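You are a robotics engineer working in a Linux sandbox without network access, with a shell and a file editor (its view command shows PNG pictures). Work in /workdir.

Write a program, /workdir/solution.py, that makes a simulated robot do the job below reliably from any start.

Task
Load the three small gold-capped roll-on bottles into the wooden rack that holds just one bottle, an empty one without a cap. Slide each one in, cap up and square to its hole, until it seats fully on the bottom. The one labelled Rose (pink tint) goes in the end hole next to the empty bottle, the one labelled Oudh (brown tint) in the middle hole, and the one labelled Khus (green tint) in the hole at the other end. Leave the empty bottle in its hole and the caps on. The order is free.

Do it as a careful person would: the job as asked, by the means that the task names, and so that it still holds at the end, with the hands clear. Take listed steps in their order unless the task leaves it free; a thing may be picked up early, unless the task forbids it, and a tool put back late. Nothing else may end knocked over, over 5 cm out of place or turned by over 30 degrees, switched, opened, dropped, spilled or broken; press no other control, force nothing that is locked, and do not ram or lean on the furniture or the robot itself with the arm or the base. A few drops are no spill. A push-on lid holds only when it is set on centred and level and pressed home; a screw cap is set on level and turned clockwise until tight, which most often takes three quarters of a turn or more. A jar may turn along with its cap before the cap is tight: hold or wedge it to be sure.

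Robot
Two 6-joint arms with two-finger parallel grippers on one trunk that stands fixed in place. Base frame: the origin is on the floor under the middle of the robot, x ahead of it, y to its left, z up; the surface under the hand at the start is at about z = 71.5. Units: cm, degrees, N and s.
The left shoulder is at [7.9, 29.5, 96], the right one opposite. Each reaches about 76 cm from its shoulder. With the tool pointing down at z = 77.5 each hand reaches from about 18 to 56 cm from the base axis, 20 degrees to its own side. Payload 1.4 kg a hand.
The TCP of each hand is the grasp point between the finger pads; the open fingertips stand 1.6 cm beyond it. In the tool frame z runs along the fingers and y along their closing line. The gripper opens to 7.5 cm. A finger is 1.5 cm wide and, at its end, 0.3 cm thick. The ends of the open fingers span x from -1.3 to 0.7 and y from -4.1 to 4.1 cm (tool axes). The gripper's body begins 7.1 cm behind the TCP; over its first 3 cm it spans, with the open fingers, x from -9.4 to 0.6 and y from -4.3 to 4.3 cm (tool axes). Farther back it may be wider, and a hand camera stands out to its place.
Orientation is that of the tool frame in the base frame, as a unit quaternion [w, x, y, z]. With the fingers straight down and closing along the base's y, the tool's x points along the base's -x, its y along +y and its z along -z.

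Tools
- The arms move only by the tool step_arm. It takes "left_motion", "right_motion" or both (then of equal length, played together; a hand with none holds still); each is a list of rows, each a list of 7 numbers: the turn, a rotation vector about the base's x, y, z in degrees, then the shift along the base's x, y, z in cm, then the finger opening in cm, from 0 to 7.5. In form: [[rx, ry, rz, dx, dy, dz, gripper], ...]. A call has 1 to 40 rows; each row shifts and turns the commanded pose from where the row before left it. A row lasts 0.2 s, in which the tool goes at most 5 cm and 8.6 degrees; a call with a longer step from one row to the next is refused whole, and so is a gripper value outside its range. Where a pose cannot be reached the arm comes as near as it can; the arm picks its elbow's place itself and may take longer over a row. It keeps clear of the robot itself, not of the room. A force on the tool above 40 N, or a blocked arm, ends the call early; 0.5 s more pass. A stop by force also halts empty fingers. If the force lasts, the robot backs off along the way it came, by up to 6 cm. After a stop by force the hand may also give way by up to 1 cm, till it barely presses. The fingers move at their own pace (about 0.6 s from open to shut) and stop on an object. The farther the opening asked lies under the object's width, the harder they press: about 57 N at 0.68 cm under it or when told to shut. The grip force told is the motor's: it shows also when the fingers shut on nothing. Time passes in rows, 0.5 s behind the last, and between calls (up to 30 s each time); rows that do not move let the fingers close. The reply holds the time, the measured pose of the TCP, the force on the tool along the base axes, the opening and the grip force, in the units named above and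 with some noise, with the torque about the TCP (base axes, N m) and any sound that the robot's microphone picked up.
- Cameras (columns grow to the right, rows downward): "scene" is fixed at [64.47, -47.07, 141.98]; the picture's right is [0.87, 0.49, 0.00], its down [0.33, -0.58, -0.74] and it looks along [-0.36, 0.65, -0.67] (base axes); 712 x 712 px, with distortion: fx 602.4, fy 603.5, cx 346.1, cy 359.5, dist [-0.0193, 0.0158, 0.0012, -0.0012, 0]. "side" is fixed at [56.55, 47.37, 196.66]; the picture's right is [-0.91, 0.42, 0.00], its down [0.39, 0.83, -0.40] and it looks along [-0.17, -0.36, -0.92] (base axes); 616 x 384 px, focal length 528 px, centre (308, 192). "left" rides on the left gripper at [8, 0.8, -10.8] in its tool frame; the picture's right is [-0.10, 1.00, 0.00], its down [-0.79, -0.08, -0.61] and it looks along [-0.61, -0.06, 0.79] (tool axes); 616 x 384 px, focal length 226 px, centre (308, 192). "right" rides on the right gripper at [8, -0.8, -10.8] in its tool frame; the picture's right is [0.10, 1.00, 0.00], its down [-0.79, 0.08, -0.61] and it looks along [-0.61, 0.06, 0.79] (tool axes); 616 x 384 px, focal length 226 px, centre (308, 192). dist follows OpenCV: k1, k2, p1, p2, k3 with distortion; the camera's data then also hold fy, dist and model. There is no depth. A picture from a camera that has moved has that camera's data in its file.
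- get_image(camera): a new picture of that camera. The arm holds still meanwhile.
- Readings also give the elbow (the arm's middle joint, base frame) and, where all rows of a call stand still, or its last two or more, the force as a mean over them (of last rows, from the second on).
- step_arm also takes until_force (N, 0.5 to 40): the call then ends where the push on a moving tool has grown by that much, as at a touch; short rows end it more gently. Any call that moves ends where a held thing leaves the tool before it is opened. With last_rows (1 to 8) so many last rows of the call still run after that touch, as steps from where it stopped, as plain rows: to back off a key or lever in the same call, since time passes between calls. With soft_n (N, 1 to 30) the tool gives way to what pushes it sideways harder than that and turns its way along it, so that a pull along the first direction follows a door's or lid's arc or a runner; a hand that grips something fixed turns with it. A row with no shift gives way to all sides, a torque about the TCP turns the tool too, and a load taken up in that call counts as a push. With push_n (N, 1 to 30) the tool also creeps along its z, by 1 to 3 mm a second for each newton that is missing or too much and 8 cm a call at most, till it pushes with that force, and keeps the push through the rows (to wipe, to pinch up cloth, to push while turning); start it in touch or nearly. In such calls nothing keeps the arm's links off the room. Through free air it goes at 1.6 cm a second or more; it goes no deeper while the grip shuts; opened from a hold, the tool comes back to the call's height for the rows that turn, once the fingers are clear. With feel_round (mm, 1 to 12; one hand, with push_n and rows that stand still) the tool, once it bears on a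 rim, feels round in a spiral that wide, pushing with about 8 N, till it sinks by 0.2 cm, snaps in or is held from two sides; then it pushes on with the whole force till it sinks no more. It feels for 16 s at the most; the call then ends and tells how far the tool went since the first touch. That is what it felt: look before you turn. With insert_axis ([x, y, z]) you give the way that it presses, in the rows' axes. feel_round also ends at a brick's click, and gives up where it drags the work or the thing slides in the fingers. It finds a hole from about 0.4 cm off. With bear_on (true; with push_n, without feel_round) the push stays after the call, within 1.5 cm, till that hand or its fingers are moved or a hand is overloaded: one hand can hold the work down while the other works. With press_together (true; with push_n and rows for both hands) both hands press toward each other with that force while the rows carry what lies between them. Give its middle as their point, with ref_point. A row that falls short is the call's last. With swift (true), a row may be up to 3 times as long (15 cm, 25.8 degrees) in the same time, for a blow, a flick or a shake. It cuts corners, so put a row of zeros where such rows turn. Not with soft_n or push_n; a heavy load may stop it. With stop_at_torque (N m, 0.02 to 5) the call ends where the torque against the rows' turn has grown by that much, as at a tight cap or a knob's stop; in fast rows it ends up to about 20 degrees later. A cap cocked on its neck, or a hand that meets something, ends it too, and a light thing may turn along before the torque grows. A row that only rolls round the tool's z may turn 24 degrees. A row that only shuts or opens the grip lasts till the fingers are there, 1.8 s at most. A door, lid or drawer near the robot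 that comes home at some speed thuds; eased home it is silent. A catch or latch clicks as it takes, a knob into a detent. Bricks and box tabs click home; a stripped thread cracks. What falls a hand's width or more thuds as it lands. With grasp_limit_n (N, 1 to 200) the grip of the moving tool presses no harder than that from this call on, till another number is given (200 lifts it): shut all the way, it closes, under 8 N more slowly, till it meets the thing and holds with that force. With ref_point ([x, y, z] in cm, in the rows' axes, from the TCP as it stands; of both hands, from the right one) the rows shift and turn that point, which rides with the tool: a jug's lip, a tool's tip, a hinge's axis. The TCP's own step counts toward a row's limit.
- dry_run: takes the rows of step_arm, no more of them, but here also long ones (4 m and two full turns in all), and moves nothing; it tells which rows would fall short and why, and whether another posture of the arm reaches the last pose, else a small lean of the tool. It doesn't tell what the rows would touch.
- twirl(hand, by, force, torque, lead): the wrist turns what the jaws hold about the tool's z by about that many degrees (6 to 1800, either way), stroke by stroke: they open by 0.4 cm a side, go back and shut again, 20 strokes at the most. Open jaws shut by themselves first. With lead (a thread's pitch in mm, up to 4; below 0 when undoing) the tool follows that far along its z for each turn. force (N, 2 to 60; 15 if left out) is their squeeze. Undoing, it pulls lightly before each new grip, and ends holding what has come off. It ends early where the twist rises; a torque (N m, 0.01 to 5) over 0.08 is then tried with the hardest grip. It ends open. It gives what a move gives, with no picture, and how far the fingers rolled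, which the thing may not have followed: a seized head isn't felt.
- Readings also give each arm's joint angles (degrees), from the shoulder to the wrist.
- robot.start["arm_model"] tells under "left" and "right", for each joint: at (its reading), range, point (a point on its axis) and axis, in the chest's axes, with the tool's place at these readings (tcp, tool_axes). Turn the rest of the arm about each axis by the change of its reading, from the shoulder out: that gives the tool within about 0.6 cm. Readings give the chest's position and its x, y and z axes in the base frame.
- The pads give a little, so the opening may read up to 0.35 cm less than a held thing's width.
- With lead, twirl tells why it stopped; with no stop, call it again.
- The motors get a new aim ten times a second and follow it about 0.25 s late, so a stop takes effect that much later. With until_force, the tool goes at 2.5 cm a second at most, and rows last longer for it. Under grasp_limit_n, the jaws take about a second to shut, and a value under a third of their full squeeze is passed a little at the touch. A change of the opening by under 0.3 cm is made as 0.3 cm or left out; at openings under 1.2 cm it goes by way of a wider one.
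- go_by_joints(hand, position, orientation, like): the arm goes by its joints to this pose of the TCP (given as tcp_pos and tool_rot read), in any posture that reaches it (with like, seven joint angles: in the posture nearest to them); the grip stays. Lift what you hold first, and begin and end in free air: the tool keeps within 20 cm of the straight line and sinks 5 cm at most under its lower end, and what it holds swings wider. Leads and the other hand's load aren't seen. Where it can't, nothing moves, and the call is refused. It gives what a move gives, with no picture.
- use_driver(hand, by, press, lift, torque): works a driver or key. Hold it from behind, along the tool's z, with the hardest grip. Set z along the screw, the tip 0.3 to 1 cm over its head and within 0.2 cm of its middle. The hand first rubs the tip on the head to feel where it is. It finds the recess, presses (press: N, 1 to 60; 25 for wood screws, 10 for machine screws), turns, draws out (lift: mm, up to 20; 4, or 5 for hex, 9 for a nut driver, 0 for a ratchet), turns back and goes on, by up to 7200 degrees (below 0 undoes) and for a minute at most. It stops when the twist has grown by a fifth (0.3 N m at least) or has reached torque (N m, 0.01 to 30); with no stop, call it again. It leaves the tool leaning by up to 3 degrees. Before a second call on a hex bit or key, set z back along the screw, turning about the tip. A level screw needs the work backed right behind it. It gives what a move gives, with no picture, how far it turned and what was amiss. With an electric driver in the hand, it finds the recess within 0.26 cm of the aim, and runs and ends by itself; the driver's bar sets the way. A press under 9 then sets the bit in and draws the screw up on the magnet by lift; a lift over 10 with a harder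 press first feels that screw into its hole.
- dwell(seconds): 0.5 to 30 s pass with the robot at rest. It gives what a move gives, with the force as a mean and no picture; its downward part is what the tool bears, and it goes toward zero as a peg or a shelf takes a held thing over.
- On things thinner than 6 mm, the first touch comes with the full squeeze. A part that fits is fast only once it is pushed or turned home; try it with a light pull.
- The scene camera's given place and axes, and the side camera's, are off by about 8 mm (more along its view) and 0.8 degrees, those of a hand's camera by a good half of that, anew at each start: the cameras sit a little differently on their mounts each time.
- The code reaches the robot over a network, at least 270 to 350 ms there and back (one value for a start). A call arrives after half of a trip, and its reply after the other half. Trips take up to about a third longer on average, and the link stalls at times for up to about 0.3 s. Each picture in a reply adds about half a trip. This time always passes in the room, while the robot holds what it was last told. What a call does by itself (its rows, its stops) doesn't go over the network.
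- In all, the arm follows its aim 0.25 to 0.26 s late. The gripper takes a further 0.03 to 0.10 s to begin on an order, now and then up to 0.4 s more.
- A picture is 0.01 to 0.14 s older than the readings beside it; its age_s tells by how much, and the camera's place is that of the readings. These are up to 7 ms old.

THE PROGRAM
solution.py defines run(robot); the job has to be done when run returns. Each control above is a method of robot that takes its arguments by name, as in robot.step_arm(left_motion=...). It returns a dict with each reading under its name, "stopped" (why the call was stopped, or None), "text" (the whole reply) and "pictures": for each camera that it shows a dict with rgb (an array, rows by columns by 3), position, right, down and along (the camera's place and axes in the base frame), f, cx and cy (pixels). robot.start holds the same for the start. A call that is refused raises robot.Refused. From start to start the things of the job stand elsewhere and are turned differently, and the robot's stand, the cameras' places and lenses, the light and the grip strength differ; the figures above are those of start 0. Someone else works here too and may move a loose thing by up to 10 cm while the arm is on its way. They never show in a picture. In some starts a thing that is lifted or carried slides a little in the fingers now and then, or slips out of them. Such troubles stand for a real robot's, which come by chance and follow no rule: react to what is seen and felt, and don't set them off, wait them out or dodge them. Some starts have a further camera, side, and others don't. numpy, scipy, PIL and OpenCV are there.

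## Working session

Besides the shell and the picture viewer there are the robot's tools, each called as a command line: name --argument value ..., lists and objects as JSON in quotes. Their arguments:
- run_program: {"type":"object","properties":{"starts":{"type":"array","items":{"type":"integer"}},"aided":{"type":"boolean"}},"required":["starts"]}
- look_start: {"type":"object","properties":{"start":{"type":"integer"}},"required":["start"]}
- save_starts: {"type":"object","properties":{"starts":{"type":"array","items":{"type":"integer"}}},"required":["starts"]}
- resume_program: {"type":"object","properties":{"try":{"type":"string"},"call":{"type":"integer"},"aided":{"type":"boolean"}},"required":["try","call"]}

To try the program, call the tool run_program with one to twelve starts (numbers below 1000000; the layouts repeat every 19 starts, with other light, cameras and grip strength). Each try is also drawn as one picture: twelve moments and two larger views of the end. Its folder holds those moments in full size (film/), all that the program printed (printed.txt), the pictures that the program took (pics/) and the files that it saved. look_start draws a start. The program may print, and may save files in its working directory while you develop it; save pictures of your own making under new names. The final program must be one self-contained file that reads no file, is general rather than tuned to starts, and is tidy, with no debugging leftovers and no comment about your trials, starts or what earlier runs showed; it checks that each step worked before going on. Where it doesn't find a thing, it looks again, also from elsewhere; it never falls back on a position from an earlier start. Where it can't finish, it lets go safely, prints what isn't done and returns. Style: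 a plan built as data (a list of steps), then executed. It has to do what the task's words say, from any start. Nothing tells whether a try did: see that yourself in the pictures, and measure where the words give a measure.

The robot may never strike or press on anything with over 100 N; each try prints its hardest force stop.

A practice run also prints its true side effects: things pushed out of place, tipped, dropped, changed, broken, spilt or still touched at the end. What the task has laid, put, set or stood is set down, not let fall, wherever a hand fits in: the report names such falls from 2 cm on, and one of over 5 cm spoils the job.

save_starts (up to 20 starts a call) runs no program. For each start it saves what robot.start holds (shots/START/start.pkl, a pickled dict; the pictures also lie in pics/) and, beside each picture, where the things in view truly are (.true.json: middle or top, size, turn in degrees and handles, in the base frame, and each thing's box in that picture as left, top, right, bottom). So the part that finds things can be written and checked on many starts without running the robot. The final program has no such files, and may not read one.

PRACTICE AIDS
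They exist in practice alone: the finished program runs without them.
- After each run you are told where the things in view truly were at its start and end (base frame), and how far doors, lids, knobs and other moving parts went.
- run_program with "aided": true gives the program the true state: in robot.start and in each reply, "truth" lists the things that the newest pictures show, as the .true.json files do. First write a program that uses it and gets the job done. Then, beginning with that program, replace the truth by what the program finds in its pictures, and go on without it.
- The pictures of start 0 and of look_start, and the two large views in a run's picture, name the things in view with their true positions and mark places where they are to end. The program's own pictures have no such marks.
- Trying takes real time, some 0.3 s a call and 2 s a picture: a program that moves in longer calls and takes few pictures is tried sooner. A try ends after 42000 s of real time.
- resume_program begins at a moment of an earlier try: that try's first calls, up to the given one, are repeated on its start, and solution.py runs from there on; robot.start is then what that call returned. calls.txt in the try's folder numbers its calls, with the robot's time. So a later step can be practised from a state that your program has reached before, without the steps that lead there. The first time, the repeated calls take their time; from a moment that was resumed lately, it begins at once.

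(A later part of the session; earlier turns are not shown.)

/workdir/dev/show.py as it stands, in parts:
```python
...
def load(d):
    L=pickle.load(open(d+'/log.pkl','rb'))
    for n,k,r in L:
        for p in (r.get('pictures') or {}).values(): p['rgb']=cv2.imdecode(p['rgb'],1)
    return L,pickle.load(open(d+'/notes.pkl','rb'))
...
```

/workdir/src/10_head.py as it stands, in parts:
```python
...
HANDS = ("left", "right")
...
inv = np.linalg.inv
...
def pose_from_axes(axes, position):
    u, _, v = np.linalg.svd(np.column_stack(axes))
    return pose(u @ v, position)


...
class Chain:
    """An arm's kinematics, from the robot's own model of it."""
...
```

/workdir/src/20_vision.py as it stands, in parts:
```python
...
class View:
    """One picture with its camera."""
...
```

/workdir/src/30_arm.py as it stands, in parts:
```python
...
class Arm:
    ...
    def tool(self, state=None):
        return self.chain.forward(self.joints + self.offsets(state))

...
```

View /workdir/dev/z.png

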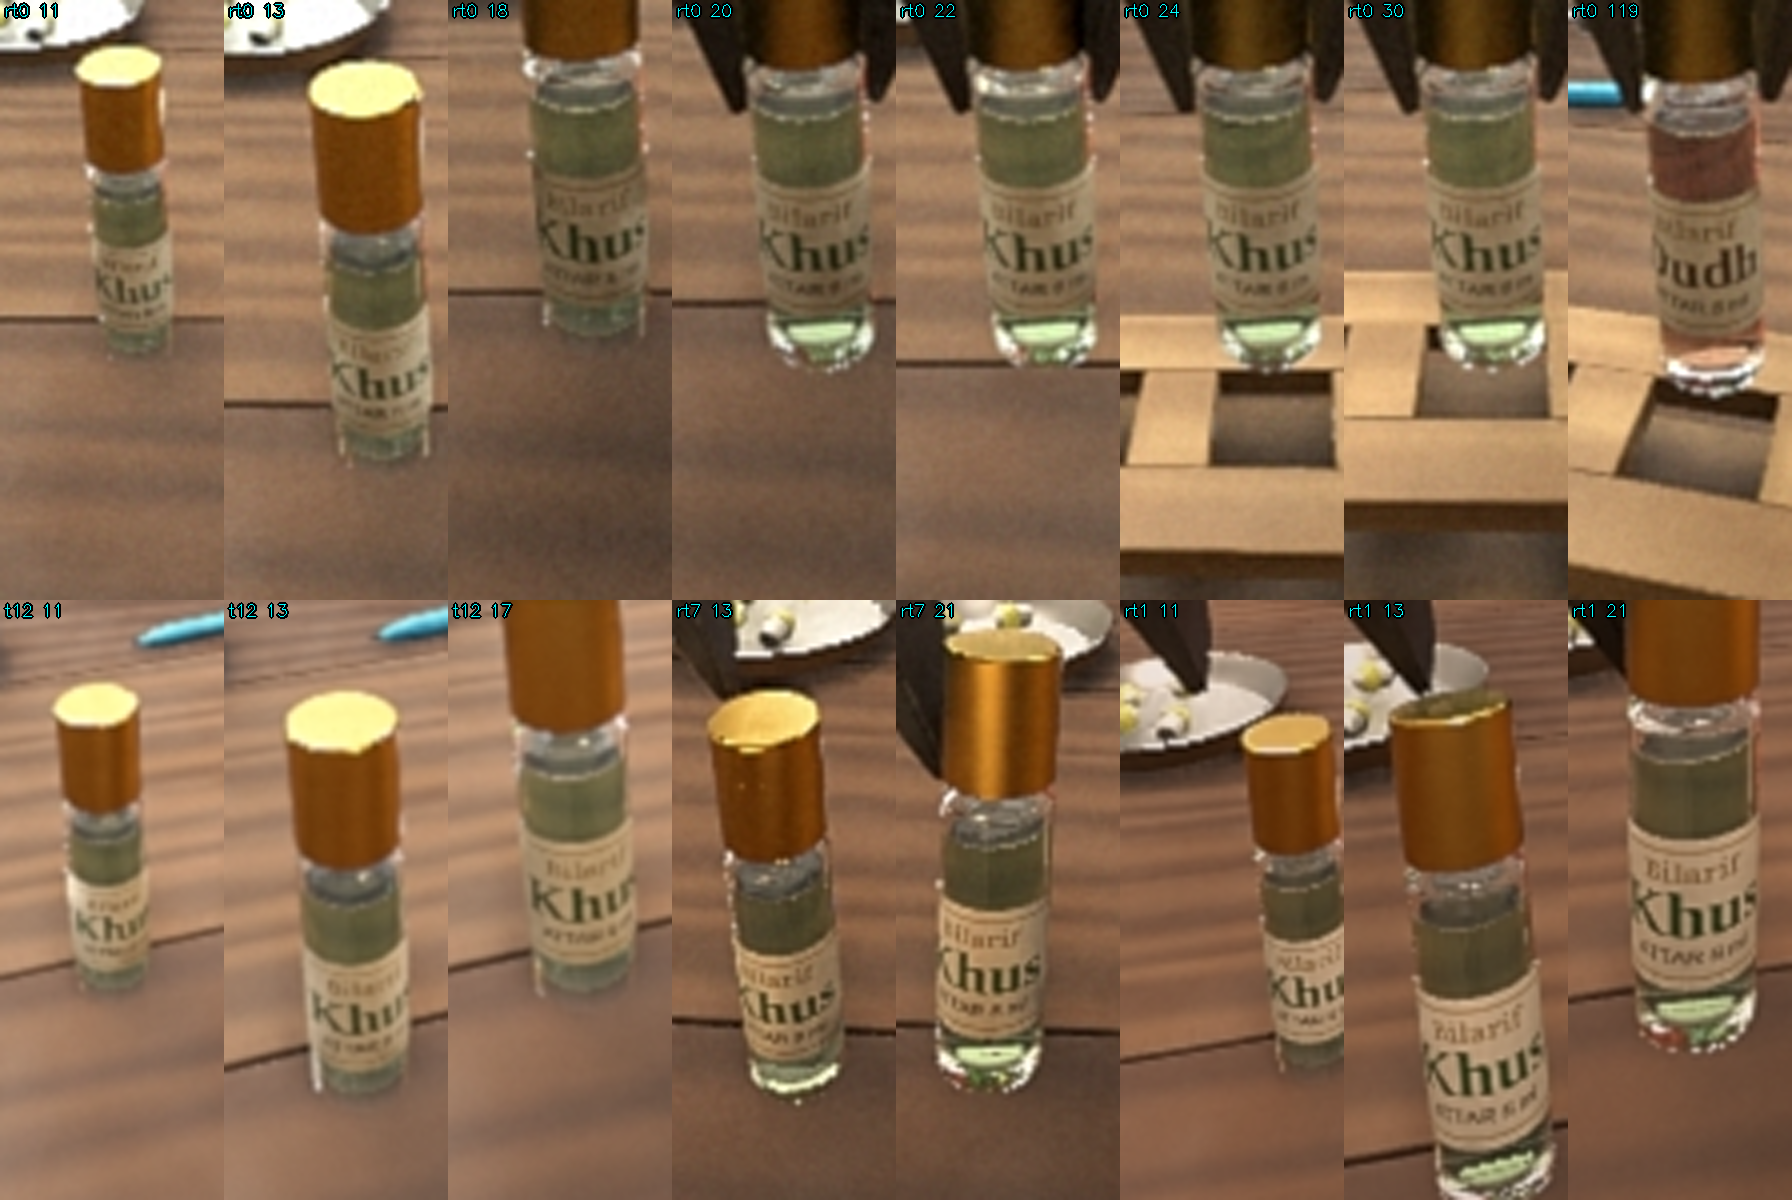

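```bash
cd /workdir && mkdir -p old && cp -r src old/src1 && python3 - <<'EOF'
import pickle,json,numpy as np
s=pickle.load(open('shots/0/start.pkl','rb'))
np.set_printoptions(precision=6)
print({k:v for k,v in s['pictures']['left'].items() if k!='rgb'})
print({k:v for k,v in s['pictures']['scene'].items() if k!='rgb'})
print(s.keys())
import glob
for i in range(19):
    s=pickle.load(open('shots/%d/start.pkl'%i,'rb'))
    print(i,list(s['pictures']),s['pictures']['left']['f'],s['pictures']['left']['rgb'].shape,s['pictures']['scene']['position'],s['left_tcp_pos'],s['right_tcp_pos'],s['left_grip_width'])
print(glob.glob('shots/0/*')+glob.glob('shots/0/*/*'))
EOF
cat dev/common.py | head -40
```

```text
{'position': array([ 24.87,  22.72, 106.55]), 'right': array([0.0932, 0.9956, 0.0092]), 'down': array([ 0.7926, -0.0799,  0.6045]), 'along': array([ 0.6026, -0.049 , -0.7966]), 'f': 225.8, 'cx': 308.0, 'cy': 192.0, 'age_s': 0.044}
{'position': array([ 64.47, -47.07, 141.98]), 'right': array([0.872 , 0.4895, 0.    ]), 'down': array([ 0.3273, -0.5831, -0.7435]), 'along': array([-0.364 ,  0.6483, -0.6687]), 'f': 602.4, 'cx': 346.1, 'cy': 359.5, 'fy': 603.5, 'dist': array([-0.0193,  0.0158,  0.0012, -0.0012,  0.    ]), 'model': 'radial', 'age_s': 0.038}
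dict_keys(['stopped', 'text', 't', 'left_tcp_pos', 'left_tool_rot', 'left_contact_force', 'left_torque', 'left_grip_width', 'left_grasp_force', 'left_joint angles', 'left_elbow', 'right_tcp_pos', 'right_tool_rot', 'right_contact_force', 'right_torque', 'right_grip_width', 'right_grasp_force', 'right_joint angles', 'right_elbow', 'chest position', 'chest axes', 'pictures', 'arm_model'])
0 ['scene', 'right', 'left', 'side'] 225.8 (384, 616, 3) [ 64.47 -47.07 141.98] [32.69, 22.05, 95.7] [25.84, -8.06, 101.36] 7.5
1 ['scene', 'right', 'left', 'side'] 225.8 (384, 616, 3) [ 91.69  -9.85 149.05] [36.94, 45.69, 93.81] [33.24, -21.04, 93.73] 7.5
2 ['scene', 'right', 'left', 'side'] 225.8 (384, 616, 3) [ 53.87 -49.15 141.43] [26.43, 45.8, 96.12] [30.83, -12.84, 100.92] 7.5
3 ['scene', 'right', 'left', 'side'] 225.8 (384, 616, 3) [ 83.5  -32.33 139.83] [28.54, 42.52, 96.41] [28.63, -17.2, 100.27] 7.5
4 ['scene', 'right', 'left', 'side'] 225.8 (384, 616, 3) [ 71.21  23.13 157.55] [29.21, 42.02, 100.22] [31.71, -23.44, 102.39] 7.51
5 ['scene', 'right', 'left', 'side'] 225.8 (384, 616, 3) [ 67.27 -70.07 174.21] [30.26, 13.93, 97.5] [31.32, -11.22, 93.81] 7.49
6 ['scene', 'right', 'left', 'side'] 225.8 (384, 616, 3) [ 68.09  48.61 157.98] [25.31, 47.49, 95.89] [31.25, -11.39, 97.12] 7.5
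7 ['scene', 'right', 'left', 'side'] 225.8 (384, 616, 3) [ 98.38  10.62 148.9 ] [36.61, 22.78, 96.0] [35.98, -15.95, 93.79] 7.49
8 ['scene', 'right', 'left', 'side'] 225.8 (384, 616, 3) [102.53  -3.47 130.75] [32.22, 22.65, 100.94] [26.24, -7.18, 97.15] 7.5
9 ['scene', 'right', 'left', 'side'] 225.8 (384, 616, 3) [ 46.48 -84.3  169.64] [36.96, 45.67, 94.06] [28.55, -17.11, 101.71] 7.5
10 ['scene', 'right', 'left', 'side'] 225.8 (384, 616, 3) [ 69.81 -37.03 140.7 ] [26.6, 46.04, 99.64] [30.05, -14.13, 101.7] 7.51
11 ['scene', 'right', 'left', 'side'] 225.8 (384, 616, 3) [ 21.48 -72.6  127.94] [32.63, 7.2, 93.82] [28.95, -16.5, 99.41] 7.49
12 ['scene', 'right', 'left', 'side'] 225.8 (384, 616, 3) [ 59.39  89.04 171.23] [36.75, 46.77, 93.73] [27.94, -18.27, 100.31] 7.5
13 ['scene', 'right', 'left', 'side'] 225.8 (384, 616, 3) [ 76.59 -54.48 128.96] [37.38, 19.73, 93.81] [30.03, -14.27, 102.06] 7.5
14 ['scene', 'right', 'left', 'side'] 225.8 (384, 616, 3) [ 69.14 -52.1  137.2 ] [29.42, 15.89, 97.37] [30.65, -13.05, 97.09] 7.51
15 ['scene', 'right', 'left', 'side'] 225.8 (384, 616, 3) [ 59.25 -46.02 149.96] [33.76, 20.7, 98.31] [31.14, -12.0, 96.1] 7.49
16 ['scene', 'right', 'left', 'side'] 225.8 (384, 616, 3) [ 44.45 -95.03 153.23] [29.72, 15.38, 97.32] [35.55, -17.12, 93.79] 7.5
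17 ['scene', 'right', 'left', 'side'] 225.8 (384, 616, 3) [102.85 -12.83 132.93] [29.87, 15.0, 97.14] [30.21, -14.0, 97.34] 7.5
18 ['scene', 'right', 'left', 'side'] 225.8 (384, 616, 3) [ 89.9  -37.76 140.5 ] [36.26, 15.91, 93.77] [31.48, -11.2, 95.79] 7.5
['shots/0/start.pkl', 'shots/0/pics', 'shots/0/pics/000_scene.png', 'shots/0/pics/000_left.json', 'shots/0/pics/000_left.png', 'shots/0/pics/000_side.true.json', 'shots/0/pics/000_scene.json', 'shots/0/pics/000_scene.true.json', 'shots/0/pics/000_right.true.json', 'shots/0/pics/000_right.png', 'shots/0/pics/000_left.true.json', 'shots/0/pics/000_side.json', 'shots/0/pics/000_right.json', 'shots/0/pics/000_side.png']
import numpy as np, pickle, cv2
from scipy.spatial.transform import Rotation as Rot

def quat_R(q): return Rot.from_quat([q[1],q[2],q[3],q[0]]).as_matrix()
def tool_R(az, tilt):
    d=np.array([[-1,0,0],[0,1,0],[0,0,-1.]])
    return Rot.from_euler('z',az,degrees=True).as_matrix()@Rot.from_euler('y',-tilt,degrees=True).as_matrix()@d
J1={'left':np.array([6,30.]),'right':np.array([6,-30.])}
def az_of(hand,p):
    d=np.asarray(p)[:2]-J1[hand]; return np.degrees(np.arctan2(d[1],d[0]))
class Rec:
    def __init__(s,robot):
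        s.r=robot; s.log=[('start',{},robot.start)]; s.last=robot.start
        s.cmd={h:(np.array(robot.start[h+'_tcp_pos'],float),quat_R(robot.start[h+'_tool_rot'])) for h in('left','right')}
        s.grip={h:7.5 for h in s.cmd}
    def call(s,name,**k):
        r=getattr(s.r,name)(**k); s.log.append((name,k,r))
        if 'left_tcp_pos' in r: s.last=r
        return r
    def pose(s,h): return np.array(s.last[h+'_tcp_pos']),quat_R(s.last[h+'_tool_rot'])
    def move(s,h,p,R,grip=None,v=3.,w=6.,hold=0,**k):
        p0,R0=s.cmd[h]; dp=np.asarray(p)-p0; rv=Rot.from_matrix(R@R0.T).as_rotvec(degrees=True)
        n=int(max(1,np.ceil(np.linalg.norm(dp)/v),np.ceil(np.linalg.norm(rv)/w)))
        if grip is not None: s.grip[h]=grip
        rows=[[*map(float,rv/n),*map(float,dp/n),s.grip[h]]]*n+[[0,0,0,0,0,0,s.grip[h]]]*hold
        r=s.call('step_arm',**{h+'_motion':rows},**k); s.cmd[h]=(np.asarray(p,float),R)
        q,Q=s.pose(h)
        print(h,'cmd',np.round(p,2),'err',np.round(q-p,2),'rot',np.round(Rot.from_matrix(Q@R.T).as_rotvec(degrees=True),2),'F',r[h+'_contact_force'],'q',r[h+'_joint angles'],r['stopped'],list(r.get('pictures',{})))
        return r
    def save(s,name='log.pkl'): pickle.dump(s.log,open(name,'wb'))
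```

```bash
cd /workdir && python3 - <<'EOF'
import pickle,glob
exec(''.join(open(f).read() for f in sorted(glob.glob('src/[123]*.py'))))
np.set_printoptions(precision=3,suppress=True,linewidth=200)
for i in range(19):
    s=pickle.load(open('shots/%d/start.pkl'%i,'rb'))
    out=[]
    for h in HANDS:
        c=Chain(s['arm_model'][h],pose_from_axes(s['chest axes'],s['chest position']))
        C=inv(c.tool)@View(s['pictures'][h]).pose
        out+=[C[:3,3],C[:3,2],c.tool[:3,3]-s[h+'_tcp_pos']]
    print(i,*out)
EOF
```

```text
0 [  7.901   0.8   -10.781] [-0.61 -0.06  0.79] [-0.014  0.017 -0.01 ] [  8.013  -0.842 -10.741] [-0.609  0.059  0.791] [-0.018  0.005 -0.03 ]
1 [  7.9     0.804 -10.718] [-0.608 -0.059  0.791] [0.   0.02 0.  ] [  8.039  -0.893 -10.716] [-0.609  0.06   0.791] [0.01 0.   0.01]
2 [  7.931   0.728 -10.733] [-0.61 -0.06  0.79] [ 0.021 -0.005  0.01 ] [  8.123  -0.755 -10.72 ] [-0.61   0.059  0.79 ] [ 0.013 -0.004  0.   ]
3 [  7.926   0.744 -10.753] [-0.609 -0.06   0.791] [0.   0.02 0.01] [  8.096  -0.773 -10.733] [-0.609  0.059  0.791] [ 0.   -0.01 -0.01]
4 [  7.98    0.707 -10.726] [-0.61  -0.059  0.79 ] [ 0.   -0.02  0.  ] [  8.071  -0.704 -10.693] [-0.609  0.061  0.791] [0.01 0.   0.01]
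5 [  8.035   0.795 -10.739] [-0.609 -0.058  0.791] [-0.02  0.02  0.01] [  7.833  -0.738 -10.709] [-0.609  0.061  0.791] [-0.04 -0.01  0.  ]
6 [  7.992   0.715 -10.756] [-0.609 -0.059  0.791] [ 0.   -0.02 -0.01] [  8.051  -0.685 -10.731] [-0.609  0.06   0.791] [ 0.01 -0.02 -0.02]
7 [  7.848   0.813 -10.568] [-0.609 -0.059  0.791] [-0.01  0.   -0.01] [  7.941  -0.861 -10.729] [-0.609  0.06   0.791] [-0.01  0.01  0.01]
8 [  7.902   0.762 -10.752] [-0.61  -0.059  0.791] [ 0.015 -0.024 -0.02 ] [  8.104  -0.828 -10.717] [-0.609  0.061  0.791] [ 0.001 -0.015 -0.01 ]
9 [  8.041   0.754 -10.747] [-0.609 -0.06   0.791] [ 0.01 -0.01 -0.01] [  7.909  -0.688 -10.719] [-0.609  0.06   0.791] [-0.02  0.    0.  ]
10 [  7.947   0.743 -10.749] [-0.609 -0.059  0.791] [-0.019 -0.015  0.   ] [  8.065  -0.738 -10.741] [-0.609  0.06   0.791] [-0.017 -0.014  0.   ]
11 [  7.982   0.893 -10.741] [-0.61  -0.059  0.79 ] [ 0.   -0.02 -0.01] [  7.923  -0.858 -10.699] [-0.61  0.06  0.79] [0.   0.   0.01]
12 [  7.936   0.738 -10.765] [-0.608 -0.06   0.791] [ 0.01 -0.02 -0.01] [  8.038  -0.72  -10.729] [-0.609  0.059  0.791] [-0.02 -0.02  0.  ]
13 [  7.939   0.766 -10.756] [-0.61 -0.06  0.79] [ 0.046 -0.013 -0.01 ] [  8.093  -0.796 -10.756] [-0.609  0.06   0.791] [ 0.033 -0.004 -0.01 ]
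14 [  8.013   0.86  -10.742] [-0.61 -0.06  0.79] [ 0.017 -0.014  0.   ] [  7.925  -0.856 -10.706] [-0.61   0.059  0.79 ] [0.023 0.016 0.02 ]
15 [  8.      0.851 -10.785] [-0.609 -0.061  0.791] [ 0.006 -0.003 -0.03 ] [  7.906  -0.833 -10.743] [-0.61   0.059  0.79 ] [ 0.012  0.016 -0.03 ]
16 [  7.951   0.68  -10.751] [-0.61  -0.061  0.79 ] [0.02 0.01 0.  ] [  8.083  -0.725 -10.708] [-0.61   0.059  0.791] [-0.01  0.02 -0.  ]
17 [  7.94    0.817 -10.741] [-0.609 -0.059  0.791] [ 0.017  0.006 -0.01 ] [  7.995  -0.88  -10.719] [-0.609  0.06   0.791] [ 0.013  0.006 -0.01 ]
18 [  8.054   0.827 -10.743] [-0.61  -0.057  0.79 ] [-0.013 -0.003  0.01 ] [  7.883  -0.804 -10.699] [-0.61   0.062  0.79 ] [ 0.002  0.006 -0.01 ]
```

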